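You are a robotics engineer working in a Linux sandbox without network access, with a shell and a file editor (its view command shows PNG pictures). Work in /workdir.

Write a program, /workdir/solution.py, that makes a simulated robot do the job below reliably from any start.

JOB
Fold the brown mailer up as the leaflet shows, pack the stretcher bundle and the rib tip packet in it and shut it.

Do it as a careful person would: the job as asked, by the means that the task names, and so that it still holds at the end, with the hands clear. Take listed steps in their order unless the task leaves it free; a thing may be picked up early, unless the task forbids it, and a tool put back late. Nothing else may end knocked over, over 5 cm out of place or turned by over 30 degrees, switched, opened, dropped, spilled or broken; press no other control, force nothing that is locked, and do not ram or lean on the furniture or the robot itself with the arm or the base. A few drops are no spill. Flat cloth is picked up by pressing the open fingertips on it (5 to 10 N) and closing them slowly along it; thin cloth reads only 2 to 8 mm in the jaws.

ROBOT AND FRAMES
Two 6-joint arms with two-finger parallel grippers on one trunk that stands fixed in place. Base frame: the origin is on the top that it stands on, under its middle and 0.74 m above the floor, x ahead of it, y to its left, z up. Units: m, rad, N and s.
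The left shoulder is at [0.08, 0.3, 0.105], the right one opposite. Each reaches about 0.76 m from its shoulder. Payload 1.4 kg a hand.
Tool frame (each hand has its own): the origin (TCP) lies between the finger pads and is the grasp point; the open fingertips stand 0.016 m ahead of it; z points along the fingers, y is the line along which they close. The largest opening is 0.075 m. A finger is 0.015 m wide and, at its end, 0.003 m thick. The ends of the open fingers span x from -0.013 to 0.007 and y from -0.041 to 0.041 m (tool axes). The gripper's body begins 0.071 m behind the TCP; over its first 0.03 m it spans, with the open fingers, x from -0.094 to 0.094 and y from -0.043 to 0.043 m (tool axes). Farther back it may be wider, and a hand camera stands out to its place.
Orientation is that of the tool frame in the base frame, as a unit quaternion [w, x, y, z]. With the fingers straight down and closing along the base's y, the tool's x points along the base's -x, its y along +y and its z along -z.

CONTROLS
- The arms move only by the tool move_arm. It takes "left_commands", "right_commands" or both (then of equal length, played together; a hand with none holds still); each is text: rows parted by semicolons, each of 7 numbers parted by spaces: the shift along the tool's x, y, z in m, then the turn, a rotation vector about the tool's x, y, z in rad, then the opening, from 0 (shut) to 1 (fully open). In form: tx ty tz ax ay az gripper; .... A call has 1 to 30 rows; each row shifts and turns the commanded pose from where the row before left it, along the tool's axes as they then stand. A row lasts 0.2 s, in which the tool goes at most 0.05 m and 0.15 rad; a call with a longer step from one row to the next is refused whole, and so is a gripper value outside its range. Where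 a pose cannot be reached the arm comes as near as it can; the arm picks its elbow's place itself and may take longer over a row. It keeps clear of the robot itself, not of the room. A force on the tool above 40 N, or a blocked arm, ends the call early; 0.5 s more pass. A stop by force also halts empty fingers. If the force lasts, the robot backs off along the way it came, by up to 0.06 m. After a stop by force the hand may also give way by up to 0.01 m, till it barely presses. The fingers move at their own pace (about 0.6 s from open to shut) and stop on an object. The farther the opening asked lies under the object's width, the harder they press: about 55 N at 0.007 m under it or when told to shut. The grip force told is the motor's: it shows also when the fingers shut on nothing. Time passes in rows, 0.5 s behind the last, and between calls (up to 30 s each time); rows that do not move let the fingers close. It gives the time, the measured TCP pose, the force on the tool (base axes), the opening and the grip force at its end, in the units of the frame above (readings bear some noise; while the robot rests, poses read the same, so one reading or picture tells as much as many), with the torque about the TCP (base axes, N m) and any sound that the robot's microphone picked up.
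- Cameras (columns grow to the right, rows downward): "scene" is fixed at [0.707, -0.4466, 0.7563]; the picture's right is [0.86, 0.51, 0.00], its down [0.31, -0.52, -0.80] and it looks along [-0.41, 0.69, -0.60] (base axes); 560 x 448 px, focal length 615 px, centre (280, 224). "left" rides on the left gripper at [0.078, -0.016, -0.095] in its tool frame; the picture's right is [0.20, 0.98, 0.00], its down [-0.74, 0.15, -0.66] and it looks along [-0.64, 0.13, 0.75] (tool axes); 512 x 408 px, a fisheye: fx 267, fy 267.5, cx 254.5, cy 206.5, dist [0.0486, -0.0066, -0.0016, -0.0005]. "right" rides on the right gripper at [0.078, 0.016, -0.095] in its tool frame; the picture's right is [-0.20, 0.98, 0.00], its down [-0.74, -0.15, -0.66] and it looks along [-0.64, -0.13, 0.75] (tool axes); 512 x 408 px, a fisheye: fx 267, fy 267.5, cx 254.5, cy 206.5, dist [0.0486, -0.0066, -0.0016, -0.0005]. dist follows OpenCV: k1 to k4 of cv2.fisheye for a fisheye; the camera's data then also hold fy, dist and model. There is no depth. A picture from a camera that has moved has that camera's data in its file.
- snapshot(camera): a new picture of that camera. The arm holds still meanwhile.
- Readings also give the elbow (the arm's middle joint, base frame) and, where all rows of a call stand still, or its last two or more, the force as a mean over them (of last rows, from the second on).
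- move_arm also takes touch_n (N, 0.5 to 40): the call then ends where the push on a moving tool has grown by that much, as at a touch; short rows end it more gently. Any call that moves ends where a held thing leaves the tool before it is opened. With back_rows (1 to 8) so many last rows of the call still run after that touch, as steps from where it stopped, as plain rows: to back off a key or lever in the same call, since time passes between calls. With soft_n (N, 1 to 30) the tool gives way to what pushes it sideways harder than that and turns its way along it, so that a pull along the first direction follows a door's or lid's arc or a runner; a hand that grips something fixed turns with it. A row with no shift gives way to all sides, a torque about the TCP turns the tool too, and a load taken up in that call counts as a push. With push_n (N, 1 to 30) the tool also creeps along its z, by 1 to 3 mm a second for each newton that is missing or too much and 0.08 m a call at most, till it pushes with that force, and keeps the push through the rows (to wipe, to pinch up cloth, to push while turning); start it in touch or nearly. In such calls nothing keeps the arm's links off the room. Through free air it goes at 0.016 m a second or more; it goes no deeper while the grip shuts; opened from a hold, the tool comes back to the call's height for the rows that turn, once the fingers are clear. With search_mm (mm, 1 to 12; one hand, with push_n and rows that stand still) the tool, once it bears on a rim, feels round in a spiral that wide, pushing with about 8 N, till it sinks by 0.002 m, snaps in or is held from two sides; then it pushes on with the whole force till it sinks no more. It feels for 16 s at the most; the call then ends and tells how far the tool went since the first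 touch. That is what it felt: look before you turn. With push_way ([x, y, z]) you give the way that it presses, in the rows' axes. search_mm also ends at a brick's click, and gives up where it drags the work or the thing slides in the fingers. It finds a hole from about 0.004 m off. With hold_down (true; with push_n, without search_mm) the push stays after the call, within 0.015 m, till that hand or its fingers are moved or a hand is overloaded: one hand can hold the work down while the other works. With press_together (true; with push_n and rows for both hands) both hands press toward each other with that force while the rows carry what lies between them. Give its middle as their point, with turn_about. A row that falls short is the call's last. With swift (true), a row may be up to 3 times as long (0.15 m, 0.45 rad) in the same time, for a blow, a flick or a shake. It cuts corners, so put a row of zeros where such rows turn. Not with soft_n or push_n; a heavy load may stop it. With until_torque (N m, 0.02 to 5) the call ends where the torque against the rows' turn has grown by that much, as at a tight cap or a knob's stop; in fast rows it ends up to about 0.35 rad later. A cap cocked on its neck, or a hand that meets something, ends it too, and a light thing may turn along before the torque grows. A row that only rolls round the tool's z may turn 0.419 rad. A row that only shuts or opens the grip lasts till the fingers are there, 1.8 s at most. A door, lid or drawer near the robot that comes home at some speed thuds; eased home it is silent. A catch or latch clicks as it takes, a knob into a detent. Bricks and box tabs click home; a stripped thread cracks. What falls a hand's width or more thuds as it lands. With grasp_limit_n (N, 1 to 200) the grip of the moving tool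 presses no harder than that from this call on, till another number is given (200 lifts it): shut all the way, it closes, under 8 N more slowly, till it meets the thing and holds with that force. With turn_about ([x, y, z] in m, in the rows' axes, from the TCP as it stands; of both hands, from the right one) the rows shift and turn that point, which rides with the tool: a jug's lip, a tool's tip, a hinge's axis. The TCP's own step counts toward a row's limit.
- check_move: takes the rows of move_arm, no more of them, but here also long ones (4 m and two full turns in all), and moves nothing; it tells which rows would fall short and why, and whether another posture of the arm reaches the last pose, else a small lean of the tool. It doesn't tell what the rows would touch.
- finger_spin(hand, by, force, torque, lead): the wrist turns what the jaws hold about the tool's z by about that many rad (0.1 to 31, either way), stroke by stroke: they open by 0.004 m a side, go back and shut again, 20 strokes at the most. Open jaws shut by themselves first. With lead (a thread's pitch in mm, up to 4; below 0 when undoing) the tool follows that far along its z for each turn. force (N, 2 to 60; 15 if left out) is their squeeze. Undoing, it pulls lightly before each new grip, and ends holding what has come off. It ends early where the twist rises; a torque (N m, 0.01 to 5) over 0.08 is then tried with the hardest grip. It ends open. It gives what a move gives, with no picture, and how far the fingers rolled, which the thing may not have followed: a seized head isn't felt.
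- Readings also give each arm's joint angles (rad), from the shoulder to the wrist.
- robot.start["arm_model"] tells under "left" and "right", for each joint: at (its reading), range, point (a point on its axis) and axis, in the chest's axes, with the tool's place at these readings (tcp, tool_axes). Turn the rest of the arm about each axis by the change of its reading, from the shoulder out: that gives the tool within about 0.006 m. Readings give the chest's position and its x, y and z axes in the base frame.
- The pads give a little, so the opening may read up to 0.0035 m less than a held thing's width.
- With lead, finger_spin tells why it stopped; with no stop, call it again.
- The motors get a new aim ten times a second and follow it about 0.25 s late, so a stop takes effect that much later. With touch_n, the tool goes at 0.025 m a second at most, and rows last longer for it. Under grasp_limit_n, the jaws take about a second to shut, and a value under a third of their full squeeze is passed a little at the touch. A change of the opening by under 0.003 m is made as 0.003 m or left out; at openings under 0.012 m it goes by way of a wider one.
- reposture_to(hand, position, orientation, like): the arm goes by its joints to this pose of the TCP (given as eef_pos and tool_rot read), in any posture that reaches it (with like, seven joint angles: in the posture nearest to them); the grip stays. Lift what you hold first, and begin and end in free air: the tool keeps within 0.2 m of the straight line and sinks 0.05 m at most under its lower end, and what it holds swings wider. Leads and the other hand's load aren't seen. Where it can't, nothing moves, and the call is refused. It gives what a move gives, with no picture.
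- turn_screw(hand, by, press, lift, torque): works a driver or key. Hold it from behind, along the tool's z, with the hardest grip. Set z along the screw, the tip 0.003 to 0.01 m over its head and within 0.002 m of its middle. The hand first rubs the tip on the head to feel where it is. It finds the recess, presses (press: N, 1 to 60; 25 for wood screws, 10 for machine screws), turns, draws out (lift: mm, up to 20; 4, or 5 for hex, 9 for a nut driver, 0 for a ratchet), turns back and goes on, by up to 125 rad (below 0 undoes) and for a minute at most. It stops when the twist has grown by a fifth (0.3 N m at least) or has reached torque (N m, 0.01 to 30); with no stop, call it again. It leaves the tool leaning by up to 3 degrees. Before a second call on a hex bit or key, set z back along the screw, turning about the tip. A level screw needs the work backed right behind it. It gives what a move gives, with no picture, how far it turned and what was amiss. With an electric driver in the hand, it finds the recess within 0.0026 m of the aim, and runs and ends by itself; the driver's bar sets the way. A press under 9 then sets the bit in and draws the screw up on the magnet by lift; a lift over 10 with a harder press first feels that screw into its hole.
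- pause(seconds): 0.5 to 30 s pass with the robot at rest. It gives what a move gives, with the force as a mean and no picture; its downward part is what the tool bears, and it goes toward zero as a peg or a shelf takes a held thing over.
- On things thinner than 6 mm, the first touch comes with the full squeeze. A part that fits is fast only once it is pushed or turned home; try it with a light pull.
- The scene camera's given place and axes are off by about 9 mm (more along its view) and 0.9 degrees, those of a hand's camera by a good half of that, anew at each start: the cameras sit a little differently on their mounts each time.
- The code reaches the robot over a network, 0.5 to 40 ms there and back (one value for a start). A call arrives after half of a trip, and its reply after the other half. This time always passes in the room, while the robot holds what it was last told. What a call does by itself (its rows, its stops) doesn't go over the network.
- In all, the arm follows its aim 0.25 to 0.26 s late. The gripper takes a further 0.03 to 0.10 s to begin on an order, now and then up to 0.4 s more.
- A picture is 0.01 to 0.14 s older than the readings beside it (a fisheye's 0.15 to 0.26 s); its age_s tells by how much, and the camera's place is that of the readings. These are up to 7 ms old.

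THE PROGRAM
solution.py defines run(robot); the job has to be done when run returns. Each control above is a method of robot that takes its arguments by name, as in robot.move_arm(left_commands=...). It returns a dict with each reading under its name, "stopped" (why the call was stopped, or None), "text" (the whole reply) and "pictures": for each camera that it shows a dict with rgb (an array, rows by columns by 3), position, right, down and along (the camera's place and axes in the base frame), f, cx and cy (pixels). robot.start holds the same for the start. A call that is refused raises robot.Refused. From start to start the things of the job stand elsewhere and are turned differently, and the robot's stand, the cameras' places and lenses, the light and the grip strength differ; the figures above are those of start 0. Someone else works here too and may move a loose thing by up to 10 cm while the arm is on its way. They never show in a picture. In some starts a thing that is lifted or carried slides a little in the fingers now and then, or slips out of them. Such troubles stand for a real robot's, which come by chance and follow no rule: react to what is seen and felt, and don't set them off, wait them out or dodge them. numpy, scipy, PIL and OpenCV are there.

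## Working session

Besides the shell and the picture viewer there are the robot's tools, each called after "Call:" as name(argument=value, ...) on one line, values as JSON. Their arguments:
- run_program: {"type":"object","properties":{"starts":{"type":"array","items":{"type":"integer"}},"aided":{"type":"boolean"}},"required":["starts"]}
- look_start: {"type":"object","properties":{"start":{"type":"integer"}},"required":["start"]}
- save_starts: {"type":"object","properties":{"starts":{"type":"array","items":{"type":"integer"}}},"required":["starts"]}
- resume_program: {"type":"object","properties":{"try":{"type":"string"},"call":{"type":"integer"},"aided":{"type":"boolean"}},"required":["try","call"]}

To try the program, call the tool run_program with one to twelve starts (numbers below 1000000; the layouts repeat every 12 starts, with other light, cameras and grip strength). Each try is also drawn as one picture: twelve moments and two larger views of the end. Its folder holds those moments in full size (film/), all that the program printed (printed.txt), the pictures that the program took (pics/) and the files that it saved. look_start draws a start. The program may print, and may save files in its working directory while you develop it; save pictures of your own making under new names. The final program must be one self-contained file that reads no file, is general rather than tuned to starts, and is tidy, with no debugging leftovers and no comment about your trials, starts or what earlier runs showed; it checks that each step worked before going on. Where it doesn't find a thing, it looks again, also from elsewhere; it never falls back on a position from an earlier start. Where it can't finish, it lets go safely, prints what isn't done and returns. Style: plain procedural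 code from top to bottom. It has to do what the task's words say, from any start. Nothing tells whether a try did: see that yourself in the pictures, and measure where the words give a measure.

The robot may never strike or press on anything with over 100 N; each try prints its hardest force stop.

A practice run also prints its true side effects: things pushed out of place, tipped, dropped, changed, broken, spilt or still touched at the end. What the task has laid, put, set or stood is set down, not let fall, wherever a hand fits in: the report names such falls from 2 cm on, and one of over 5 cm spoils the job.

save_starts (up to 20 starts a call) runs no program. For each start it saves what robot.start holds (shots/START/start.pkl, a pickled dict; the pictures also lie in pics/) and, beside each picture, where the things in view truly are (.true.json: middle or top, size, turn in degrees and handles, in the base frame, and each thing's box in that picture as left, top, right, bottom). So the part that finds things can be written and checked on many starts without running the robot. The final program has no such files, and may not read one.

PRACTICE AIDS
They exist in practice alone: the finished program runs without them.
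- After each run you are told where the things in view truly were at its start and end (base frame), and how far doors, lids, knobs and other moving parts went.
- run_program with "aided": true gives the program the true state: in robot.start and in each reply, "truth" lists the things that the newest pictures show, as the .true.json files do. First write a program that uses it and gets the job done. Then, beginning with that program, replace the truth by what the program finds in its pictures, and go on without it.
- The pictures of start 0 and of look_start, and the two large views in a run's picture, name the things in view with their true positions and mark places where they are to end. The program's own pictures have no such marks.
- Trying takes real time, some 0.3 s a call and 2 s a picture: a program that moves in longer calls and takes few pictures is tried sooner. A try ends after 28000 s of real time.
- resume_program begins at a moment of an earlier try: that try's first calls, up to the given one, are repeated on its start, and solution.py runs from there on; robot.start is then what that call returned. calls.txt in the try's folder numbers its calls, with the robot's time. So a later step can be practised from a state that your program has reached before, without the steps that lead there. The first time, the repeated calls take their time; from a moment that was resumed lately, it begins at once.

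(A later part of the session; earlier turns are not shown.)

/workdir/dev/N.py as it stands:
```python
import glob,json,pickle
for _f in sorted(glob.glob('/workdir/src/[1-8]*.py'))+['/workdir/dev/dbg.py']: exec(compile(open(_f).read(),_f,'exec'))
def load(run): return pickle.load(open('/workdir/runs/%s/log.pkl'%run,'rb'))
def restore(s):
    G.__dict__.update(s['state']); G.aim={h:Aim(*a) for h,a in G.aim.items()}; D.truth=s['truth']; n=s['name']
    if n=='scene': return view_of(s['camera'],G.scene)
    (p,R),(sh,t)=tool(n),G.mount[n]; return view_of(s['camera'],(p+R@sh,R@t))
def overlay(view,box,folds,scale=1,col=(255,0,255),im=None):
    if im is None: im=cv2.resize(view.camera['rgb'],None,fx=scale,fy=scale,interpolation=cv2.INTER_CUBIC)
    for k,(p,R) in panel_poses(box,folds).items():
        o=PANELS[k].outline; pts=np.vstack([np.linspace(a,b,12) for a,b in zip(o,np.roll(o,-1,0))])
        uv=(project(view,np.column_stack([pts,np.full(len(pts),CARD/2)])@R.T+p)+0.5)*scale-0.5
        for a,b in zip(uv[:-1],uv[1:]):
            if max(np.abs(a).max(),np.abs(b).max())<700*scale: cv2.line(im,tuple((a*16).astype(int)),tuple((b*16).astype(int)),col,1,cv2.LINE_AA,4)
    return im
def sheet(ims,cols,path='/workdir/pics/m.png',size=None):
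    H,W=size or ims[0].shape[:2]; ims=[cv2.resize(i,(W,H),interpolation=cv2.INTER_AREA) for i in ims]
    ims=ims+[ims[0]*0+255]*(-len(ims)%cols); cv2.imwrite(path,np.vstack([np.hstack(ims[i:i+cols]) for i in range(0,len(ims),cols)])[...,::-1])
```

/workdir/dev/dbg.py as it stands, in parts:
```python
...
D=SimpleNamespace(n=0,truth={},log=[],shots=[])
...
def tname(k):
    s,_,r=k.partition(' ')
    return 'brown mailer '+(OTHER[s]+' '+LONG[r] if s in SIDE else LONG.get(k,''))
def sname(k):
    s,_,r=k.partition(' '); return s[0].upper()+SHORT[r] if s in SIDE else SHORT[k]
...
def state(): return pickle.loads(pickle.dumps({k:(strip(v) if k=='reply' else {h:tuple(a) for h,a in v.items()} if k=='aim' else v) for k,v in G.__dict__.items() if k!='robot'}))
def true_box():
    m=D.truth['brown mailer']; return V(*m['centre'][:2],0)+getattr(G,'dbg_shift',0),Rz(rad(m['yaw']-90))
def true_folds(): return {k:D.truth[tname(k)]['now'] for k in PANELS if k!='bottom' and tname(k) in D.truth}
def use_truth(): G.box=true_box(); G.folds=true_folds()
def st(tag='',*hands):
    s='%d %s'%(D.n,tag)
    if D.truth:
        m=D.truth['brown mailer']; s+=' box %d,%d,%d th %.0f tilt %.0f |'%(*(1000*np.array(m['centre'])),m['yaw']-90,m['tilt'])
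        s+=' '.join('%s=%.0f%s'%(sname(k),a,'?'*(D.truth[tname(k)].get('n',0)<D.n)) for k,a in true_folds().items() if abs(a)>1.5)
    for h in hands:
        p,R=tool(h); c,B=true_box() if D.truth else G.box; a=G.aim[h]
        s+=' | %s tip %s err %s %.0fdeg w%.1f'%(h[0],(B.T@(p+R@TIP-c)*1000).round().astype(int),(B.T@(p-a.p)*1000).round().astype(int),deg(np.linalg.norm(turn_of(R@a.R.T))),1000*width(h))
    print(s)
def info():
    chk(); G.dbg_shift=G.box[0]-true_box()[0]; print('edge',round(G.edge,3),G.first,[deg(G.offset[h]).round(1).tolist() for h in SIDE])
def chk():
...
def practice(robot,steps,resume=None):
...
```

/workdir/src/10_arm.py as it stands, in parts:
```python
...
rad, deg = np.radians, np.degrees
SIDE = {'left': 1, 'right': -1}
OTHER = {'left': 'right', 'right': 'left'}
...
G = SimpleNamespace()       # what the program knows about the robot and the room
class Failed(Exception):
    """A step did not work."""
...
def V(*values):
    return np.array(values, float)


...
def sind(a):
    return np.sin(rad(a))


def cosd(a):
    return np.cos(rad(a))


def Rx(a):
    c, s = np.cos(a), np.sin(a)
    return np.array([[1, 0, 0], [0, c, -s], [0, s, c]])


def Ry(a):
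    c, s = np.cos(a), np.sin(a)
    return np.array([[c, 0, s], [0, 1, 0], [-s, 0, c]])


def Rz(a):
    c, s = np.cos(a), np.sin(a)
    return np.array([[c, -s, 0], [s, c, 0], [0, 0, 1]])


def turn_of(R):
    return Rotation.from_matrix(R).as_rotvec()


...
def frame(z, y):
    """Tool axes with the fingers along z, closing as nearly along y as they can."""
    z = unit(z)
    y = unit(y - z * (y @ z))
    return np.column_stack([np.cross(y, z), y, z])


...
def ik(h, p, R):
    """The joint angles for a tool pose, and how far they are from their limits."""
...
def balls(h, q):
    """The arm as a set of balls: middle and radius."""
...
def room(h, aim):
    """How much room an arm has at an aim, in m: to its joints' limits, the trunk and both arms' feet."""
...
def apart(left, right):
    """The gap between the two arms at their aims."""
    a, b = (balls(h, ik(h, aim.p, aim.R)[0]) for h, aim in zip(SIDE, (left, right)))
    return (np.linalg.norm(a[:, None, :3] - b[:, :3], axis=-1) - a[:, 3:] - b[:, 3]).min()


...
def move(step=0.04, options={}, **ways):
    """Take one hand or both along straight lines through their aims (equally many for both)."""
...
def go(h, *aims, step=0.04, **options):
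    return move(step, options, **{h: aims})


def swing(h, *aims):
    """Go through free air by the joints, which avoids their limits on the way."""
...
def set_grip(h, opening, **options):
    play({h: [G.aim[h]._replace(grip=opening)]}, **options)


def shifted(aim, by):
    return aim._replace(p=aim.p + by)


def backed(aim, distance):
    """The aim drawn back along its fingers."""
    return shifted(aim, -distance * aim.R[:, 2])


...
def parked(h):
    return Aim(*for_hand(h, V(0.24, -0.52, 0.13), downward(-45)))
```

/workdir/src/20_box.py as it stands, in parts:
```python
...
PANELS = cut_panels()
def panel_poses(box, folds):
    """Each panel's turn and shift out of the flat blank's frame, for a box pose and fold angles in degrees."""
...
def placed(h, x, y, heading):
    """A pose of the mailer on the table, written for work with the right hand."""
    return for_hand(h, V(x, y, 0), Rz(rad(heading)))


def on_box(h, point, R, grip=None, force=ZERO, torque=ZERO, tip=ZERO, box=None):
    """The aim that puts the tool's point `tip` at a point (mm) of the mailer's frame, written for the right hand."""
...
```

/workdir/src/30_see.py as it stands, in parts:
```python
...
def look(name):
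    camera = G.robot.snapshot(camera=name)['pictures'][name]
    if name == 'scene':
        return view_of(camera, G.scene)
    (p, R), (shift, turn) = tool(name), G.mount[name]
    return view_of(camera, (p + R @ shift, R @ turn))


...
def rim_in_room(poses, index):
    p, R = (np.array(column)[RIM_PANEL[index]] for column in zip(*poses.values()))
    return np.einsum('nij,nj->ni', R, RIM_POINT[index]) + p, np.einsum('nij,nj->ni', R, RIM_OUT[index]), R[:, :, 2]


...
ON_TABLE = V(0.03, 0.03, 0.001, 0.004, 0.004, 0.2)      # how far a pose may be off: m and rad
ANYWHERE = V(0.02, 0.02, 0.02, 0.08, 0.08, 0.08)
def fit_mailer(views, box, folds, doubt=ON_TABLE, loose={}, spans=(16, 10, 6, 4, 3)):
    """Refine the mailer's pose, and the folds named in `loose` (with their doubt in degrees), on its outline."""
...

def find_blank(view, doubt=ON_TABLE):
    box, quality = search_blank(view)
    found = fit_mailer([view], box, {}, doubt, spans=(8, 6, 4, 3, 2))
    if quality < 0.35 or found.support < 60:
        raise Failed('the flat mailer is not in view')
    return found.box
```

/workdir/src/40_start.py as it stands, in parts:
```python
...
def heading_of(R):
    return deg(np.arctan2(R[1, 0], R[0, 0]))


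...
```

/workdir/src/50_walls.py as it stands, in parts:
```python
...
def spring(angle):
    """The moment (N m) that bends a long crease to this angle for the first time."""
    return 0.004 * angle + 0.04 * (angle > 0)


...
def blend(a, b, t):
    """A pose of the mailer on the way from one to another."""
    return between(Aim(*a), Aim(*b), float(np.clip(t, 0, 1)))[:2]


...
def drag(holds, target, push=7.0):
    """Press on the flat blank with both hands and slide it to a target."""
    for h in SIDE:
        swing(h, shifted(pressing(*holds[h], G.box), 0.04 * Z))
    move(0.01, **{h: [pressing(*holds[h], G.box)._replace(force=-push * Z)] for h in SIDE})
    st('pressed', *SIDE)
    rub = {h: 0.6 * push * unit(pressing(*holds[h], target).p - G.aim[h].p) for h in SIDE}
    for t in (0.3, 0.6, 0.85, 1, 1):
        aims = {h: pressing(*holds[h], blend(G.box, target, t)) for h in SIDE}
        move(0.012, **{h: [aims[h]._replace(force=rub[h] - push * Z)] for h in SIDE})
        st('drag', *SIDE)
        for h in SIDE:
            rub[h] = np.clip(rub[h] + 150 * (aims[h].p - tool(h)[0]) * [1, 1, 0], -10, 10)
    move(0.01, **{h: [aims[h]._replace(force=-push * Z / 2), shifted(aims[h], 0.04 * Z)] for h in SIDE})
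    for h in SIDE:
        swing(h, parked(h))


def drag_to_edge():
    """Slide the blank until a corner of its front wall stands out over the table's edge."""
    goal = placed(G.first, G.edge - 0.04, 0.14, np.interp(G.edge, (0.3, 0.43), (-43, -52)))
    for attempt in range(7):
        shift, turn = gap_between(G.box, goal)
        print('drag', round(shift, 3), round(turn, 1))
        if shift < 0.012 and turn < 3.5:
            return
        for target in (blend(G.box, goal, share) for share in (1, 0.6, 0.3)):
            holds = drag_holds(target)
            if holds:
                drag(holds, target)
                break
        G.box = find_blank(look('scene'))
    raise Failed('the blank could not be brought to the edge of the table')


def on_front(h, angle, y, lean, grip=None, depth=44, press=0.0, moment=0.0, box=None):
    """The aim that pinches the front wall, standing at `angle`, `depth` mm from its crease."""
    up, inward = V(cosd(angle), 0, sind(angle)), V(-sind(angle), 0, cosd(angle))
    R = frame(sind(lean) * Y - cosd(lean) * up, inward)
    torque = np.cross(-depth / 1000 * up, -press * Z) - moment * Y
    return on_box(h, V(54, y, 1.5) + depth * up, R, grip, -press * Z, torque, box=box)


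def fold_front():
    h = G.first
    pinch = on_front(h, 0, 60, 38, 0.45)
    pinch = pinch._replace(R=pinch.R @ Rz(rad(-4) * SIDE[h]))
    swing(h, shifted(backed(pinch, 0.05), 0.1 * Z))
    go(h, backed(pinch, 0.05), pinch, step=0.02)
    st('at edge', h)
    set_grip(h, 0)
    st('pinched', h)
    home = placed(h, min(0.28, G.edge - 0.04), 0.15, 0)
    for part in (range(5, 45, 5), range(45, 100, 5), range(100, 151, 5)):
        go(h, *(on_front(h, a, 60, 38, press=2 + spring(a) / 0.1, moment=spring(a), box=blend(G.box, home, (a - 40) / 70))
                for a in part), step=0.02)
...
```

Call:
run_program(starts=[5], aided=true)

```text
start 5: the program ran to its end; ended at 237 s after 107 calls; force stops 0; side effects: none; picture: runs/021_start5/film.png
truly, at the start (base frame, m): brown mailer middle [0.166, 0.118, 0.002], turned 87.0 degrees; stretcher bundle middle [0.071, 0.634, 0.018], turned 77.0 degrees; brown mailer inside top [0.162, 0.118, 0.003], turned 87.0 degrees; rib tip packet middle [0.034, 0.496, 0.019], turned -12.0 degrees; brown mailer right front ear middle [0.258, 0.234, 0.002], turned to -0.0 degrees (shut 90.0, open 0.0); brown mailer right inner wall middle [0.178, 0.319, 0.002], turned to 0.0 degrees (shut 90.0, open 0.0); brown mailer right wall top middle [0.176, 0.285, 0.002], turned to 0.0 degrees (shut 90.0, open 0.0); brown mailer right outer wall middle [0.174, 0.25, 0.002], turned to -0.0 degrees (shut 90.0, open 0.0); brown mailer front wall middle [0.251, 0.113, 0.002], turned to 0.0 degrees (shut 90.0, open 0.0); brown mailer right back ear middle [0.09, 0.244, 0.002], turned to 0.0 degrees (shut 90.0, open 0.0); brown mailer left inner wall middle [0.154, -0.084, 0.002], turned to 0.0 degrees (shut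 90.0, open 0.0); brown mailer left front ear middle [0.243, -0.008, 0.002], turned to -0.0 degrees (shut 90.0, open 0.0); brown mailer left wall top middle [0.156, -0.049, 0.002], turned to 0.0 degrees (shut 90.0, open 0.0); brown mailer back wall middle [0.081, 0.123, 0.002], turned to -0.0 degrees (shut 90.0, open 0.0); brown mailer left outer wall middle [0.158, -0.015, 0.002], turned to -0.0 degrees (shut 90.0, open 0.0); brown mailer right lid wing middle [0.004, 0.24, 0.002], turned to 0.0 degrees (shut 90.0, open 0.0)
truly, at the end (base frame, m): brown mailer middle [0.272, 0.151, 0.002], turned 91.0 degrees; stretcher bundle middle [0.071, 0.634, 0.018], turned 77.0 degrees; brown mailer inside top [0.268, 0.151, 0.003], turned 91.0 degrees; rib tip packet middle [0.034, 0.496, 0.019], turned -12.0 degrees; brown mailer right inner wall middle [0.27, 0.352, 0.003], turned to 0.0 degrees (shut 90.0, open 0.0); brown mailer right wall top middle [0.271, 0.318, 0.003], turned to 0.0 degrees (shut 90.0, open 0.0); goods board middle [0.059, 0.59, 0.005], turned -15.0 degrees; brown mailer right outer wall middle [0.271, 0.283, 0.002], turned to 0.7 degrees (shut 90.0, open 0.0); brown mailer right front ear middle [0.333, 0.272, 0.031], turned to -6.2 degrees (shut 90.0, open 0.0); brown mailer right back ear middle [0.187, 0.271, 0.002], turned to 1.2 degrees (shut 90.0, open 0.0); brown mailer right lid wing middle [0.101, 0.262, 0.002], turned to 0.9 degrees (shut 90.0, open 0.0); brown mailer front wall middle [0.332, 0.151, 0.032], turned to 80.3 degrees (shut 90.0, open 0.0); brown mailer back wall middle [0.186, 0.15, 0.002], turned to -0.2 degrees (shut 90.0, open 0.0); brown mailer lid middle [0.103, 0.149, 0.002], turned to -0.1 degrees (shut 90.0, open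 0.0)
truly, parts that move: brown mailer right front ear turns from 90 (shut) to 0 (open) degrees: -0 at the start, -15.6 to -0 on the way, -6.2 at the end; brown mailer right inner wall turns from 90 (shut) to 0 (open) degrees: 0 at the start, 0 to 0 on the way, 0 at the end; brown mailer right wall top turns from 90 (shut) to 0 (open) degrees: 0 at the start, 0 to 0 on the way, 0 at the end; brown mailer right outer wall turns from 90 (shut) to 0 (open) degrees: -0 at the start, -0.1 to 0.7 on the way, 0.7 at the end; brown mailer front wall turns from 90 (shut) to 0 (open) degrees: 0 at the start, -1.5 to 145 on the way, 80.3 at the end; brown mailer right back ear turns from 90 (shut) to 0 (open) degrees: 0 at the start, 0 to 1.3 on the way, 1.2 at the end; brown mailer left inner wall turns from 90 (shut) to 0 (open) degrees: 0 at the start, 0 to 0.3 on the way, 0.1 at the end; brown mailer left front ear turns from 90 (shut) to 0 (open) degrees: -0 at the start, -15.5 to -0 on the way, -6.2 at the end
 1] 1deg w0.0
68 drag box 212,135,2 th -22 tilt 0 | | l tip [32 79  0] err [ 2  0 -3] 1deg w0.0 | r tip [  -7 -191    4] err [0 2 1] 1deg w0.0
drag 0.055 20.5
75 pressed box 212,135,2 th -22 tilt 0 | | l tip [-79 -31   2] err [ 7 -1 -1] 2deg w0.0 | r tip [  87 -124    2] err [ 7 -2 -1] 2deg w0.0
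76 drag box 221,139,2 th -25 tilt 0 | | l tip [-76 -28   2] err [ 4 -2 -1] 1deg w0.0 | r tip [  92 -123    1] err [10  3 -2] 3deg w0.0
77 drag box 232,143,2 th -28 tilt 0 | | l tip [-74 -23   1] err [ 0 -3 -1] 1deg w0.0 | r tip [  90 -125    1] err [ 8  5 -2] 3deg w0.0
78 drag box 242,147,2 th -32 tilt 0 | | l tip [-71 -21   1] err [-2 -2 -2] 0deg w0.0 | r tip [  91 -125    2] err [ 7  6 -1] 3deg w0.0
79 drag box 248,148,2 th -34 tilt 0 | | l tip [-69 -17   1] err [-2 -1 -2] 1deg w0.0 | r tip [  89 -126    1] err [ 5  4 -2] 2deg w0.0
80 drag box 249,148,2 th -34 tilt 0 | | l tip [-69 -16   1] err [-1  0 -2] 1deg w0.0 | r tip [  87 -127    2] err [ 4  4 -1] 2deg w0.0
drag 0.021 8.3
87 pressed box 249,147,2 th -35 tilt 0 | | l tip [-78  79   0] err [ 9  5 -2] 2deg w0.0 | r tip [   6 -202    3] err [ 6 -1  0] 2deg w0.0
88 drag box 250,147,2 th -36 tilt 0 | | l tip [-75  79   0] err [ 4  3 -3] 2deg w0.0 | r tip [   5 -200    3] err [5 0 1] 1deg w0.0
89 drag box 254,146,2 th -38 tilt 0 | | l tip [-74  79   0] err [ 2  3 -3] 1deg w0.0 | r tip [   1 -200    4] err [1 2 1] 1deg w0.0
90 drag box 257,145,2 th -40 tilt 0 | | l tip [-73  79   0] err [ 1  2 -3] 1deg w0.0 | r tip [   2 -199    4] err [-1  2  1] 1deg w0.0
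91 drag box 258,145,2 th -41 tilt 0 | | l tip [-72  78   0] err [-1  2 -3] 0deg w0.0 | r tip [   3 -199    4] err [-1  2  1] 1deg w0.0
92 drag box 258,144,2 th -41 tilt 0 | | l tip [-71  79   0] err [ 0  2 -3] 0deg w0.0 | r tip [   2 -199    4] err [-2  2  1] 1deg w0.0
drag 0.012 2.1
96 == drag_to_edge done box 258,144,2 th -41 tilt 0 |
   est err mm [-1.8 -0.3 -0.1] deg [-0.1 -0.1  0.1]
96 == chk done box 258,144,2 th -41 tilt 0 |
98 at edge box 258,144,2 th -41 tilt 0 | | r tip [86 64  6] err [ 3 -2  4] 1deg w33.9
99 pinched box 258,144,8 th -41 tilt 2 | | r tip [86 63  6] err [ 3 -3  4] 1deg w2.4
100 fold box 258,144,2 th -41 tilt 0 |fw=37 | r tip [79 63 21] err [ 3 -3 -1] 2deg w2.4
101 fold box 283,140,6 th -11 tilt 11 |fw=107 bw=-4 l=-2 | r tip [42 67 32] err [13 -4  0] 2deg w2.4
102 fold box 290,143,5 th -4 tilt 4 |fw=145 bw=4 Lfe=-16 Rfe=-16 | r tip [11 64 30] err [13 -7 13] 4deg w2.8
107 == fold_front done box 272,151,2 th 1 tilt 0 |fw=80 Lfe=-6 Rfe=-6?
```

```bash
cd /workdir; python3 - <<'E'
s=open('dev/dbg.py').read()
a=s.index('def true_box'); b=s.index('def true_folds')
s=s[:a]+'''def true_box():
    m=D.truth['brown mailer']; R=Rz(rad(m['yaw']-90)); A=[];B=[]
    for k in ('front','back','lid','tuck','left outer','right outer','left top','right top','left inner','right inner'):
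        t=D.truth.get(tname(k))
        if t and t.get('n')==m.get('n'): A.append(t['axis']); B.append(PANELS[k].axis)
    if m['tilt']>0 and len(A)>1 and np.linalg.matrix_rank(np.array(B))>1: R=Rotation.align_vectors(A,B)[0].as_matrix()
    p=V(*m['centre'])-R@V(0,0,0.0015)+getattr(G,'dbg_shift',0)
    if m['centre'][2]<0.0025: p[2]=0
    return p,R
'''+s[b:]
s=s.replace("G.dbg_shift=G.box[0]-true_box()[0]","G.dbg_shift=(G.box[0]-true_box()[0])*[1,1,0]")
s=s.replace("m=D.truth['brown mailer']; s+=' box %d,%d,%d th %.0f tilt %.0f |'%(*(1000*np.array(m['centre'])),m['yaw']-90,m['tilt'])","c,B=true_box(); s+=' box %d,%d,%d th %.0f'%(*(1000*c).round(),heading_of(B))+(' pitch %.0f roll %.0f'%(-deg(B[2,0]),deg(B[2,1])) if B[2,2]<0.9998 else '')+' |'")
s+='''
_observe=observe
def observe(*a,**k):
    """vision, checked against the truth and then replaced by it"""
    try:
        _observe(*a,**k); c,B=true_box(); F=true_folds()
        print('   see: err',((G.box[0]-c)*1000).round().astype(int),deg(turn_of(G.box[1]@B.T)).round().astype(int),' '.join('%s%+.0f'%(sname(n),G.folds.get(n,0)-v) for n,v in F.items() if abs(G.folds.get(n,0)-v)>3))
    except Failed as e: print('   see failed',e)
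    if getattr(D,'cheat',True): use_truth()
'''
open('dev/dbg.py','w').write(s)
s=open('src/30_see.py').read()
s=s.replace('''def find_blank(''','''def observe(loose={}, doubt=ON_TABLE, cameras=('scene',)):
    """Bring the mailer's pose and folds up to date."""
    found = fit_mailer([look(name) for name in cameras], G.box, G.folds, doubt, loose)
    if found.support < 50:
        raise Failed('the mailer is not where it should be')
    G.box, G.folds = found.box, found.folds


def find_blank(''')
open('src/30_see.py','w').write(s)
s=open('src/50_walls.py').read()
s=s.replace('''    swing(h, parked(h))
    look('scene')
''','''    swing(h, parked(h))
    G.folds['front'] = 80
    observe({'front': 15})


def on_back_ear(h, angle, grip=None, press=0.0, moment=0.0, box=None):
    """The aim that pinches the hand's own back ear, and the wing beside it, with the back wall at `angle`."""
    up, outward = V(-cosd(angle), 0, sind(angle)), V(-sind(angle), 0, -cosd(angle))
    R = frame(sind(55) * Y - cosd(55) * up, outward)
    torque = np.cross(0.035 * Y - 0.046 * up, -press * Z) + moment * Y
    return on_box(h, V(-54, -120, 1.5) + 46 * up, R, grip, -press * Z, torque, box=box)


def take_front(h, y=-30, lean=30):
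    """Pinch the standing front wall as a handle."""
    pinch = on_front(h, G.folds['front'], y, lean, 0.5)
    swing(h, shifted(backed(pinch, 0.06), 0.01 * Z))
    go(h, backed(pinch, 0.06), pinch, step=0.02)
    set_grip(h, 0)
    st('front taken', h)


def raise_blank():
    h, g = G.first, OTHER[G.first]
    take_front(g)
    p, R = placed(h, 0.31, 0.15, 0)
    raised = p + 0.06 * Z, R
    go(g, on_front(g, G.folds['front'] - 8, -30, 30, box=(G.box[0] + 0.02 * Z, G.box[1])),
       on_front(g, G.folds['front'] - 8, -30, 30, box=raised), step=0.015)
    st('raised', g)
    G.box = raised
    observe({'front': 10, 'back': 4}, ANYWHERE)


def fold_back():
    h, g = G.first, OTHER[G.first]
    pinch = on_back_ear(h, G.folds['back'], 0.5)
    swing(h, backed(pinch, 0.07))
    look(h)
    go(h, pinch, step=0.015)
    st('at ear', h)
    set_grip(h, 0)
    st('pinched', h)
    set_grip(g, 0.5)
    go(g, backed(G.aim[g], 0.05))
    swing(g, parked(g))
    st('alone', h)
    home = placed(h, min(0.27, G.edge - 0.04), 0.15, 0)
    for part in (range(5, 45, 5), range(45, 100, 5), range(100, 151, 5)):
        go(h, *(on_back_ear(h, a, None, (2 + spring(a) / 0.1) * (a > 40), spring(a) * (a > 40), blend(G.box, home, (a - 15) / 50))
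                for a in part), step=0.02)
        st('fold', h)
        look('scene')
    G.box = home
    go(h, *(on_back_ear(h, a, press=(a - 80) / 10, moment=(a - 85) / 100) for a in range(145, 84, -10)), step=0.02)
    set_grip(h, 0.4)
    go(h, backed(G.aim[h], 0.06))
    swing(h, parked(h))
    G.folds['back'] = 80
    observe({'back': 15, 'lid': 10})
''')
open('src/50_walls.py','w').write(s)
E
cat > dev/u12.py <<'E'
from N import *
G.first='right'; G.edge=0.3; G.box=placed('right',0.262,0.151,0)
f=lambda h,a:'%d'%(1000*room(h,a))
print('take',[f('left',backed(on_front('left',80,-30,30),d)) for d in (0,0.03,0.06)])
for x in (0.29,0.31,0.33):
  raised=V(x,0.15,0.06),np.eye(3); H=on_front('left',72,-30,30,box=raised)
  print(x,'raised',f('left',H),f('left',backed(H,0.05)),'ear',[f('right',backed(on_back_ear('right',0,box=raised),d)) for d in (0,0.04,0.07)],round(apart(H,on_back_ear('right',0,box=raised)),3))
  for hx in (0.26,0.28):
    home=placed('right',hx,0.15,0); print('   ',hx,[f('right',on_back_ear('right',a,box=blend(raised,home,(a-15)/50))) for a in range(0,156,12)])
E
cd dev; python3 u12.py
```

```text
take ['128', '94', '61']
0.29 raised 20 -37 ear ['-109', '-155', '-196'] 0.201
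    0.26 ['-109', '-3', '0', '9', '18', '25', '38', '57', '82', '111', '138', '117', '83']
    0.28 ['-109', '-3', '4', '14', '21', '31', '47', '69', '96', '126', '148', '113', '80']
0.31 raised 9 -50 ear ['-108', '-157', '-205'] 0.201
    0.26 ['-108', '9', '11', '15', '19', '26', '38', '57', '82', '111', '138', '117', '83']
    0.28 ['-108', '9', '12', '16', '22', '32', '47', '69', '96', '126', '148', '113', '80']
0.33 raised -3 -66 ear ['-105', '-156', '-209'] 0.201
    0.26 ['-105', '10', '14', '16', '21', '27', '38', '57', '82', '111', '138', '117', '83']
    0.28 ['-105', '10', '14', '18', '24', '32', '47', '69', '96', '126', '148', '113', '80']
```

```bash
cd /workdir/dev; cat > u13.py <<'E'
from N import *
from scipy.optimize import differential_evolution
G.first='right'; G.edge=0.3; G.box=placed('right',0.262,0.151,0)
def ear(a,lean,box):
    up, outward = V(-cosd(a), 0, sind(a)), V(-sind(a), 0, -cosd(a))
    return on_box('right', V(-54, -120, 1.5) + 46 * up, frame(sind(lean) * Y - cosd(lean) * up, outward), box=box)
HP=np.array([(x,y,z) for x in (-94,9) for y in (-43,43) for z in (-71,-100)]+[(97,27,-93),(97,27,-117),(72,27,-117),(-44,31,-200),(-44,-31,-200)])/1000
def low(aim): 
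    q=ik('right',aim.p,aim.R)[0]; b=balls('right',q)[4:6]; return min((HP@aim.R.T+aim.p)[:,2].min(),(b[:,2]-b[:,3]).min())
def parts(v):
    x,y,th,lift,tau,hl,hy,wl=v
    R=Rz(rad(th))@Ry(rad(tau)); box=V(x,y,lift)+Rz(rad(th))@V(0.054,0,0)-R@V(0.054,0,0),R
    H=on_front('left',72,hy,hl,box=box); W=ear(0,wl,box)
    return [room('left',H),room('left',backed(H,0.04)),room('right',W),room('right',backed(W,0.05)),2*low(W)-0.01,apart(H,W)]
for name,B in (('free',[(0.26,0.36),(0.08,0.19),(-25,35),(0.0,0.08),(0,30),(15,55),(-60,40),(45,62)]),('th0',[(0.26,0.36),(0.1,0.17),(-5,12),(0.0,0.08),(0,30),(15,55),(-60,40),(50,58)]),('nolift',[(0.24,0.262),(0.1,0.19),(-25,35),(0.0,0.001),(0,35),(15,55),(-60,40),(45,62)])):
    r=differential_evolution(lambda v:-min(parts(v)),B,seed=1,maxiter=40,popsize=8,polish=False); print(name,r.x.round(3).tolist(),(np.array(parts(r.x))*1000).round())
E
python3 u13.py
```

```text
free [0.36, 0.18, 33.782, 0.013, 28.391, 54.643, 39.385, 54.27] [ 94.  95. 116.  91.  94. 164.]
th0 [0.31, 0.167, 0.837, 0.004, 14.548, 54.314, 39.839, 50.938] [ 51.  -5.   8.  -7.  13. 164.]
nolift [0.261, 0.189, 34.998, 0.001, 34.687, 53.764, 26.485, 61.7] [ 88.  60.  77.  60.  78. 170.]
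```

```bash
cd /workdir/dev; python3 - <<'E'
s=open('u13.py').read().split('for name,B')[0]
s=s.replace("apart(H,W)]","apart(H,W),gap(box)]")+'''
def gap(box):
    P=rim_in_room(panel_poses(box,{'front':72}),slice(None))[0]
    return min(np.hypot(P[:,0],P[:,1]).min()-0.03,np.hypot(P[:,0]-0.07,P[:,1]-0.3).min()-0.045)
if __name__=='__main__':
  for th in (5,15,25):
   for x in (0.28,0.32):
    r=differential_evolution(lambda v:-min(parts(v)),[(0.26,x),(0.1,0.18),(th-10,th),(0.01,0.05),(10,35),(30,50),(-30,40),(50,58)],seed=1,maxiter=40,popsize=6,polish=False); print(r.x.round(3).tolist(),(np.array(parts(r.x))*1000).round())
'''
open('u13.py','w').write(s)
E
python3 u13.py
```

```text
[0.279, 0.152, 1.73, 0.011, 20.892, 49.39, 39.083, 50.402] [ 37. -16.  -1. -20.  62. 164. -20.]
[0.31, 0.168, 1.733, 0.022, 11.43, 48.738, 38.2, 50.128] [ 42. -10.   4. -10.  30. 164.  -7.]
[0.279, 0.163, 5.011, 0.011, 22.942, 48.48, 39.884, 50.071] [ 30. -23.  13. -23.  75. 164. -23.]
[0.31, 0.18, 5.362, 0.01, 14.359, 48.904, 38.42, 50.102] [ 45.  -8.  18. -10.  26. 164. -10.]
[0.28, 0.176, 24.91, 0.013, 34.451, 49.946, 39.045, 57.801] [ 66.   5.  41.   6. 111. 164.  11.]
[0.319, 0.154, 24.988, 0.011, 32.287, 49.648, 37.802, 57.997] [ 84.  20.  48.  21.  98. 164.  48.]
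```

```bash
cd /workdir/dev; python3 - <<'E'
s=open('u13.py').read().split("if __name__")[0]
s=s.replace("W=ear(0,wl,box)","W=ear(8,wl,box); W2=ear(0,wl,box)._replace(R=ear(16,wl,box).R)").replace("room('left',backed(H,0.04)),","").replace("backed(W,0.05)","shifted(W2,-0.05*ear(0,wl,box).R[:,2])").replace("W=ear(8,wl,box)","W=ear(0,wl,box)._replace(R=ear(8,wl,box).R)")+'''
if __name__=='__main__':
  for th in (10,20,30):
   for x in (0.29,0.32):
    r=differential_evolution(lambda v:-min(parts(v)),[(0.26,x),(0.1,0.18),(th-10,th),(0.01,0.05),(10,35),(30,50),(-30,40),(50,58)],seed=1,maxiter=40,popsize=6,polish=False); print(r.x.round(3).tolist(),(np.array(parts(r.x))*1000).round())
'''
open('u13.py','w').write(s)
E
python3 u13.py
```

```text
[0.29, 0.158, 0.752, 0.012, 23.976, 49.291, 37.329, 50.151] [ -4.  10.  -5.  81. 164.  -5.]
[0.32, 0.171, 1.417, 0.01, 17.05, 49.799, 33.347, 50.056] [  5.  26.   4.  42. 166.   4.]
[0.29, 0.162, 19.966, 0.02, 34.923, 49.803, 30.447, 55.202] [ 29.  38.  15. 132. 168.  15.]
[0.319, 0.148, 19.979, 0.01, 34.887, 49.569, 37.634, 57.69] [ 34.  49.  34. 106. 164.  44.]
[0.29, 0.145, 27.369, 0.031, 34.982, 45.394, 33.072, 57.713] [ 67.  52.  50. 148. 166.  49.]
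[0.32, 0.133, 27.786, 0.026, 34.856, 47.287, 33.913, 57.908] [ 85.  74.  81. 137. 166.  73.]
```

```bash
cd /workdir; python3 - <<'E'
s=open('src/50_walls.py').read()
a=s.index('def take_front')
s=s[:a]+'''def take_front(h, y, lean):
    """Pinch the standing front wall as a handle."""
    pinch = on_front(h, G.folds['front'], y, lean, 0.5)
    swing(h, backed(pinch, 0.07))
    go(h, pinch, step=0.02)
    set_grip(h, 0)
    st('front taken', h)


def leave(h, distance=0.06):
    """Let go, draw back and park."""
    set_grip(h, 0.45)
    go(h, backed(G.aim[h], distance))
    swing(h, parked(h))


def tilt_blank():
    """Hold the blank up by its front wall, so that the other hand can get at the back ear."""
    h, g = G.first, OTHER[G.first]
    take_front(g, 33, 46)
    p, R = placed(h, 0.305, 0.145, 28)
    tilted = p + 0.055 * Z, R @ Ry(rad(33))
    go(g, *(on_front(g, G.folds['front'] - 8 * min(1, 4 * t), 33, 46, box=blend(G.box, tilted, t)) for t in np.linspace(0.2, 1, 5)),
       step=0.015)
    st('raised', g)
    G.box = tilted
    observe({'front': 10, 'back': 4}, ANYWHERE)


def fold_back():
    h, g = G.first, OTHER[G.first]
    pinch = on_back_ear(h, G.folds['back'], 0.5)
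    swing(h, backed(pinch, 0.06)._replace(R=on_back_ear(h, 10).R))
    look(h)
    go(h, pinch, step=0.015)
    st('at ear', h)
    set_grip(h, 0)
    st('pinched', h)
    home = placed(h, min(0.27, G.edge - 0.04), 0.15, 10)
    way = [(t, blend(G.box, home, t)) for t in np.linspace(0.2, 1, 5)]
    move(0.015, **{h: [on_back_ear(h, 55 * t, None, 2 * t, spring(55 * t), box) for t, box in way],
                   g: [on_front(g, 72 + 10 * t, 33, 46, press=3 * t ** 3, box=box) for t, box in way]})
    st('down', h, g)
    G.box = home
    go(h, on_back_ear(h, 55, None, 6, spring(55)))
    leave(g)
    st('alone', h)
    for part in (range(60, 105, 5), range(105, 151, 5)):
        go(h, *(on_back_ear(h, a, None, 3 + spring(a) / 0.1, spring(a)) for a in part), step=0.02)
        st('fold', h)
        look('scene')
    go(h, *(on_back_ear(h, a, press=(a - 80) / 10, moment=(a - 85) / 100) for a in range(145, 84, -10)), step=0.02)
    leave(h)
    G.folds['back'] = 80
    observe({'back': 15, 'lid': 10})
'''
s=s.replace('''    set_grip(h, 0.4)
    go(h, backed(G.aim[h], 0.06))
    swing(h, parked(h))
    G.folds['front']''','''    leave(h)
    G.folds['front']''')
s=s.replace("frame(sind(55) * Y - cosd(55) * up, outward)","frame(sind(57) * Y - cosd(57) * up, outward)")
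open('src/50_walls.py','w').write(s)
E
cat > dev/u12.py <<'E'
from N import *
G.first=h='right'; g='left'; G.edge=0.3; G.box=placed('right',0.262,0.151,0)
f=lambda h,a:int(1000*room(h,a))
print('take',[f('left',backed(on_front('left',80,33,46),d)) for d in (0,0.03,0.07)])
p, R = placed(h, 0.305, 0.145, 28); tilted = p + 0.055 * Z, R @ Ry(rad(33))
print([f(g,on_front(g,72,33,46,box=blend(G.box,tilted,t))) for t in np.linspace(0,1,6)])
G.box=tilted; print(f(h,backed(on_back_ear(h,0),0.06)._replace(R=on_back_ear(h, 10).R)))
for hx,th in ((0.255,10),(0.255,0),(0.27,10),(0.27,20)):
  home=placed(h,hx,0.15,th); print(hx,th,[(f(h,on_back_ear(h,55*t,box=blend(tilted,home,t))),f(g,on_front(g,72+10*t,33,46,box=blend(tilted,home,t)))) for t in np.linspace(0,1,6)],f(g,backed(on_front(g,82,33,46,box=home),0.06)))
  print('   ',[f(h,on_back_ear(h,a,box=home)) for a in range(55,156,10)],f(h,backed(on_back_ear(h,85,box=home),0.06)))
E
cd dev; python3 u12.py
```

```text
take [153, 153, 99]
[152, 133, 117, 104, 95, 91]
32
0.255 10 [(35, 91), (22, 121), (13, 140), (8, 143), (6, 134), (6, 115)] 114
    [6, 25, 47, 74, 104, 135, 135, 112, 90, 71, 54] 47
0.255 0 [(35, 91), (17, 108), (7, 129), (5, 153), (8, 151), (15, 139)] 125
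    [15, 23, 35, 51, 71, 93, 117, 136, 107, 79, 53] 9
0.27 10 [(35, 91), (25, 119), (17, 140), (14, 152), (12, 146), (13, 130)] 130
    [13, 33, 57, 85, 116, 148, 132, 110, 90, 71, 56] 60
0.27 20 [(35, 91), (31, 125), (28, 143), (27, 139), (28, 129), (29, 106)] 98
    [29, 58, 90, 126, 150, 134, 120, 107, 40, -34, -122] 120
```

```bash
cd /workdir; cat > dev/x1.py <<'E'
def fix(): G.folds={'front':80}; observe({'front':15})
def run(robot): practice(robot,[fix,tilt_blank,fold_back],'021_start5/s107')
E
dev/mk dev/x1.py; tail -3 runs/021_start5/calls.txt | cut -c1-150
```

```text
105 230.7 s move_arm
106 236.6 s move_arm
107 236.6 s snapshot
```

Call:
resume_program(try="021_start5", call=107, aided=true)

```text
start 5: the program ran to its end; ended at 256 s after 7 calls; force stops 0; side effects: spares box front is still touched; picture: runs/022_start5/film.png
truly, at the start (base frame, m): brown mailer middle [0.166, 0.118, 0.002], turned 87.0 degrees; stretcher bundle middle [0.071, 0.634, 0.018], turned 77.0 degrees; brown mailer inside top [0.162, 0.118, 0.003], turned 87.0 degrees; rib tip packet middle [0.034, 0.496, 0.019], turned -12.0 degrees; brown mailer right front ear middle [0.258, 0.234, 0.002], turned to -0.0 degrees (shut 90.0, open 0.0); brown mailer right inner wall middle [0.178, 0.319, 0.002], turned to 0.0 degrees (shut 90.0, open 0.0); brown mailer right wall top middle [0.176, 0.285, 0.002], turned to 0.0 degrees (shut 90.0, open 0.0); brown mailer right outer wall middle [0.174, 0.25, 0.002], turned to -0.0 degrees (shut 90.0, open 0.0); brown mailer front wall middle [0.251, 0.113, 0.002], turned to 0.0 degrees (shut 90.0, open 0.0); brown mailer right back ear middle [0.09, 0.244, 0.002], turned to 0.0 degrees (shut 90.0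, open 0.0); brown mailer left inner wall middle [0.154, -0.084, 0.002], turned to 0.0 degrees (shut 90.0, open 0.0); brown mailer left front ear middle [0.243, -0.008, 0.002], turned to -0.0 degrees (shut 90.0, open 0.0); brown mailer left wall top middle [0.156, -0.049, 0.002], turned to 0.0 degrees (shut 90.0, open 0.0); brown mailer back wall middle [0.081, 0.123, 0.002], turned to -0.0 degrees (shut 90.0, open 0.0); brown mailer left outer wall middle [0.158, -0.015, 0.002], turned to -0.0 degrees (shut 90.0, open 0.0); brown mailer right lid wing middle [0.004, 0.24, 0.002], turned to 0.0 degrees (shut 90.0, open 0.0)
truly, at the end (base frame, m): brown mailer middle [0.309, 0.139, 0.019], turned 116.0 degrees; stretcher bundle middle [0.071, 0.634, 0.018], turned 77.0 degrees; brown mailer inside top [0.306, 0.137, 0.02], turned 116.0 degrees; rib tip packet middle [0.034, 0.496, 0.019], turned -12.0 degrees; brown mailer front wall middle [0.378, 0.173, 0.04], turned to 43.8 degrees (shut 90.0, open 0.0); brown mailer left front ear middle [0.432, 0.064, 0.037], turned to -6.1 degrees (shut 90.0, open 0.0); brown mailer left outer wall middle [0.368, 0.02, 0.018], turned to 0.1 degrees (shut 90.0, open 0.0); brown mailer right front ear middle [0.326, 0.282, 0.038], turned to -6.2 degrees (shut 90.0, open 0.0); brown mailer left inner wall middle [0.398, -0.042, 0.018], turned to 0.1 degrees (shut 90.0, open 0.0); brown mailer left wall top middle [0.383, -0.011, 0.018], turned to -0.1 degrees (shut 90.0, open 0.0); brown mailer back wall middle [0.232, 0.101, 0.018], turned to -0.7 degrees (shut 90.0, open 0.0); brown mailer right outer wall middle [0.251, 0.258, 0.02], turned to 0.6 degrees (shut 90.0, open 0.0); brown mailer left back ear middle [0.287, -0.007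, 0.018], turned to 0.2 degrees (shut 90.0, open 0.0); brown mailer right wall top middle [0.236, 0.289, 0.02], turned to 0.0 degrees (shut 90.0, open 0.0); brown mailer right back ear middle [0.18, 0.211, 0.019], turned to 1.1 degrees (shut 90.0, open 0.0); brown mailer right inner wall middle [0.221, 0.32, 0.021], turned to -0.0 degrees (shut 90.0, open 0.0)
truly, parts that move: brown mailer right front ear turns from 90 (shut) to 0 (open) degrees: -0 at the start, -15.6 to -0 on the way, -6.2 at the end; brown mailer right inner wall turns from 90 (shut) to 0 (open) degrees: 0 at the start, 0 to 0 on the way, -0 at the end; brown mailer right wall top turns from 90 (shut) to 0 (open) degrees: 0 at the start, 0 to 0 on the way, 0 at the end; brown mailer right outer wall turns from 90 (shut) to 0 (open) degrees: -0 at the start, -0.1 to 0.7 on the way, 0.6 at the end; brown mailer front wall turns from 90 (shut) to 0 (open) degrees: 0 at the start, -1.5 to 145 on the way, 43.8 at the end; brown mailer right back ear turns from 90 (shut) to 0 (open) degrees: 0 at the start, 0 to 1.3 on the way, 1.1 at the end; brown mailer left inner wall turns from 90 (shut) to 0 (open) degrees: 0 at the start, 0 to 0.3 on the way, 0.1 at the end; brown mailer left front ear turns from 90 (shut) to 0 (open) degrees: -0 at the start, -15.5 to -0 on the way, -6.1 at the end
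   see: err [-1  2  0] [0 0 0] Lfe+6 Rfe+6
108 == fix done box 261,154,0 th 1 |fw=80 Lfe=-6 Rfe=-6?
111 front taken box 263,153,0 th 1 |fw=82 Lfe=-6 Rfe=-6 | l tip [ 57 -41  36] err [0 1 3] 1deg w2.4
112 raised box 296,141,21 th 26 pitch 2 roll 1 |fw=44 Lfe=-6 Rfe=-6 | l tip [ 81 -38  26] err [ 0  2 -3] 2deg w2.4
   see failed the mailer is not where it should be
113 == tilt_blank done box 296,141,21 th 26 pitch 2 roll 1 |fw=44 Lfe=-6 Rfe=-6
  ! 114 stopped stopped in row 30 (right hand): the arm was blocked; the commanded pose is now the measured one
  ! 114 right hand out of reach, approached as far as the arm can row 30 (row 30: joint 4 at its end (1 is at the shoulder); short by 0.012 m and 0.052 rad)
Traceback (most recent call last):
  File "solution.py", line 954, in practice
    D.tag=getattr(step,'__name__',''); step()
                                       ~~~~^^
  File "solution.py", line 872, in fold_back
    swing(h, backed(pinch, 0.06)._replace(R=on_back_ear(h, 10).R))
    ~~~~~^^^^^^^^^^^^^^^^^^^^^^^^^^^^^^^^^^^^^^^^^^^^^^^^^^^^^^^^^
  File "solution.py", line 256, in swing
    play({h: track})
    ~~~~^^^^^^^^^^^^
  File "solution.py", line 226, in play
    raise Failed('a move ended early: %s' % trouble)
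<run_path>.Failed: a move ended early: stopped in row 30 (right hand): the arm was blocked; the commanded pose is now the measured one

114 FAILED box 298,142,17 th 26 |fw=44 Lfe=-6 Rfe=-6 | l tip [ 81 -39  25] err [ 1  1 -5] 3deg w2.4 | r tip [   0 -334  -73] err [0 0 0] 0deg w37.4
```

```bash
cd /workdir/dev; ls ../runs/022_start5/pics ../runs/022_start5/film; cat > u14.py <<'E'
from N import *
import sys
d=load(sys.argv[1])
for e in d['log']:
    r=e['r']; print(e['n'],[ (r[h+'_contact_force'],r[h+'_moment']) for h in SIDE])
ims=[]
for s in d['shots'][-int(sys.argv[2]):]:
    v=restore(s); ims.append(overlay(v,true_box(),true_folds(),1.5))
sheet(ims,2)
E
python3 u14.py 022_start5 1
```

```text
../runs/022_start5/film:
00_0s.png
01_24s.png
02_51s.png
03_65s.png
04_85s.png
05_111s.png
06_135s.png
07_160s.png
08_189s.png
09_214s.png
10_237s.png
11_256s.png

../runs/022_start5/pics:
134_scene.json
134_scene.png
135_scene.json
135_scene.png
141_scene.json
141_scene.png
109 [([-0.6, 0.4, -1.7], [0.03, -0.02, 0.0]), ([2.7, -3.0, 1.5], [-0.02, -0.01, 0.01])]
110 [([1.6, 1.1, 2.3], [-0.03, 0.02, -0.05]), ([2.5, -2.7, 1.2], [0.01, -0.06, 0.02])]
111 [([0.5, 1.1, 3.0], [0.11, -0.03, -0.04]), ([3.3, -2.7, 1.1], [0.0, -0.03, 0.03])]
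112 [([-1.7, -0.1, -1.0], [0.12, -0.1, -0.03]), ([2.0, -2.7, 0.9], [-0.01, -0.02, 0.02])]
114 [([0.8, -0.5, -0.7], [-0.05, 0.02, -0.01]), ([0.3, -1.3, 2.0], [0.01, -0.08, -0.01])]
```

View /workdir/pics/m.png

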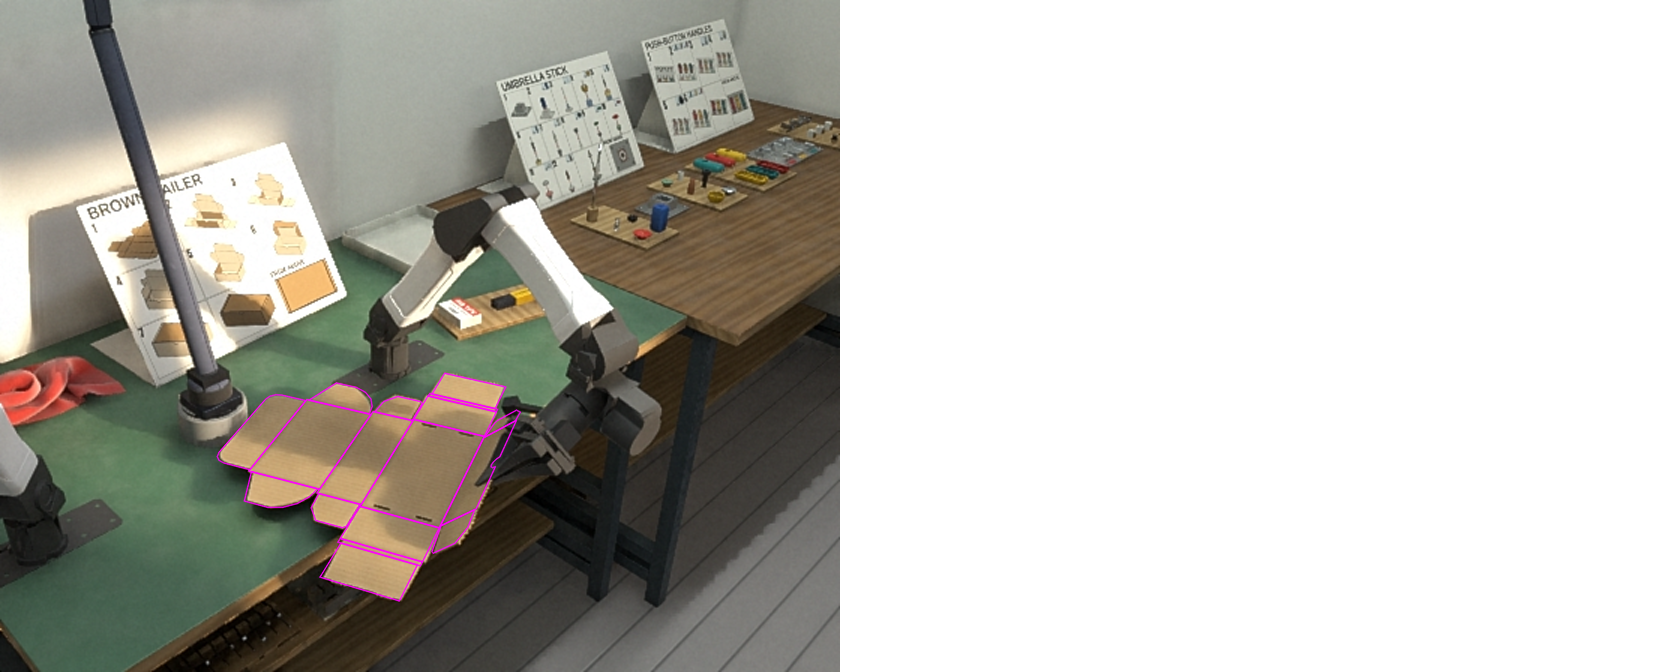

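```bash
cd /workdir/dev
cat > u13.py <<'E'
from N import *
from scipy.optimize import differential_evolution
G.first='right'; G.edge=0.3; G.box=placed('right',0.262,0.151,0)
def ear(a,lean,box):
    up, outward = V(-cosd(a), 0, sind(a)), V(-sind(a), 0, -cosd(a))
    return on_box('right', V(-54, -120, 1.5) + 46 * up, frame(sind(lean) * Y - cosd(lean) * up, outward), box=box)
HP=np.array([(x,y,z) for x in (-94,9) for y in (-43,43) for z in (-71,-100)]+[(97,27,-93),(97,27,-117),(72,27,-117),(97,-27,-93),(-44,31,-200),(-44,-31,-200)])/1000
def low(aim,h='right'): 
    q=ik(h,aim.p,aim.R)[0]; b=balls(h,q)[4:6]; return min((HP@aim.R.T+aim.p)[:,2].min(),(b[:,2]-b[:,3]).min())
def rolled(x,y,th,rho):
    B=Rz(rad(th)); R=B@Rx(-rad(rho)); return V(x,y,0)+(B-R)@V(0,0.141,0),R
def gap(box):
    P=rim_in_room(panel_poses(box,{'front':72}),slice(None))[0]
    return min(np.hypot(P[:,0],P[:,1]).min()-0.03,np.hypot(P[:,0]-0.07,P[:,1]-0.3).min()-0.045)
def jm(h,a): return ik(h,a.p,a.R)[1]/4
def parts(v):
    x,y,th,rho,hl,hy,wl=v; box=rolled(x,y,th,rho)
    H=on_front('left',80,hy,hl,box=box); W=ear(0,wl,box); W2=backed(W,0.055)._replace(R=ear(8,wl,box).R)
    return [room('left',H),jm('right',W),jm('right',W2),room('right',W2)+0.04,low(W),low(H,'left'),apart(H,W),gap(box)]
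if __name__=='__main__':
  for th in (5,15,25):
   for x in (0.26,0.3):
    r=differential_evolution(lambda v:-min(parts(v)),[(0.24,x),(0.1,0.18),(th-10,th),(10,30),(15,50),(-30,40),(50,58)],seed=1,maxiter=30,popsize=6,polish=False); print(r.x.round(3).tolist(),(np.array(parts(r.x))*1000).round())
E
python3 u13.py
```

```text
[0.26, 0.107, 2.376, 29.782, 35.276, 27.024, 57.99] [ 97.  92. 117.  10.  99.  69. 164.  10.]
[0.299, 0.101, 1.084, 29.339, 36.82, -20.999, 56.363] [ 68.  86. 106.  23.  95.  42. 191.  21.]
[0.26, 0.117, 5.06, 29.764, 42.7, 4.943, 56.113] [ 67.  91. 114.  10.  97.  43. 175.   9.]
[0.3, 0.142, 14.657, 29.934, 15.966, -7.454, 51.144] [105.  60.  96.  21.  92.  96. 181.  20.]
[0.26, 0.18, 23.42, 29.81, 44.013, 39.194, 57.121] [ 60.  41.  71.  25.  98.  57. 158.   6.]
[0.3, 0.169, 24.874, 29.456, 36.537, -18.218, 50.624] [ 93.  26.  52.  26.  90.  44. 189.  26.]
```

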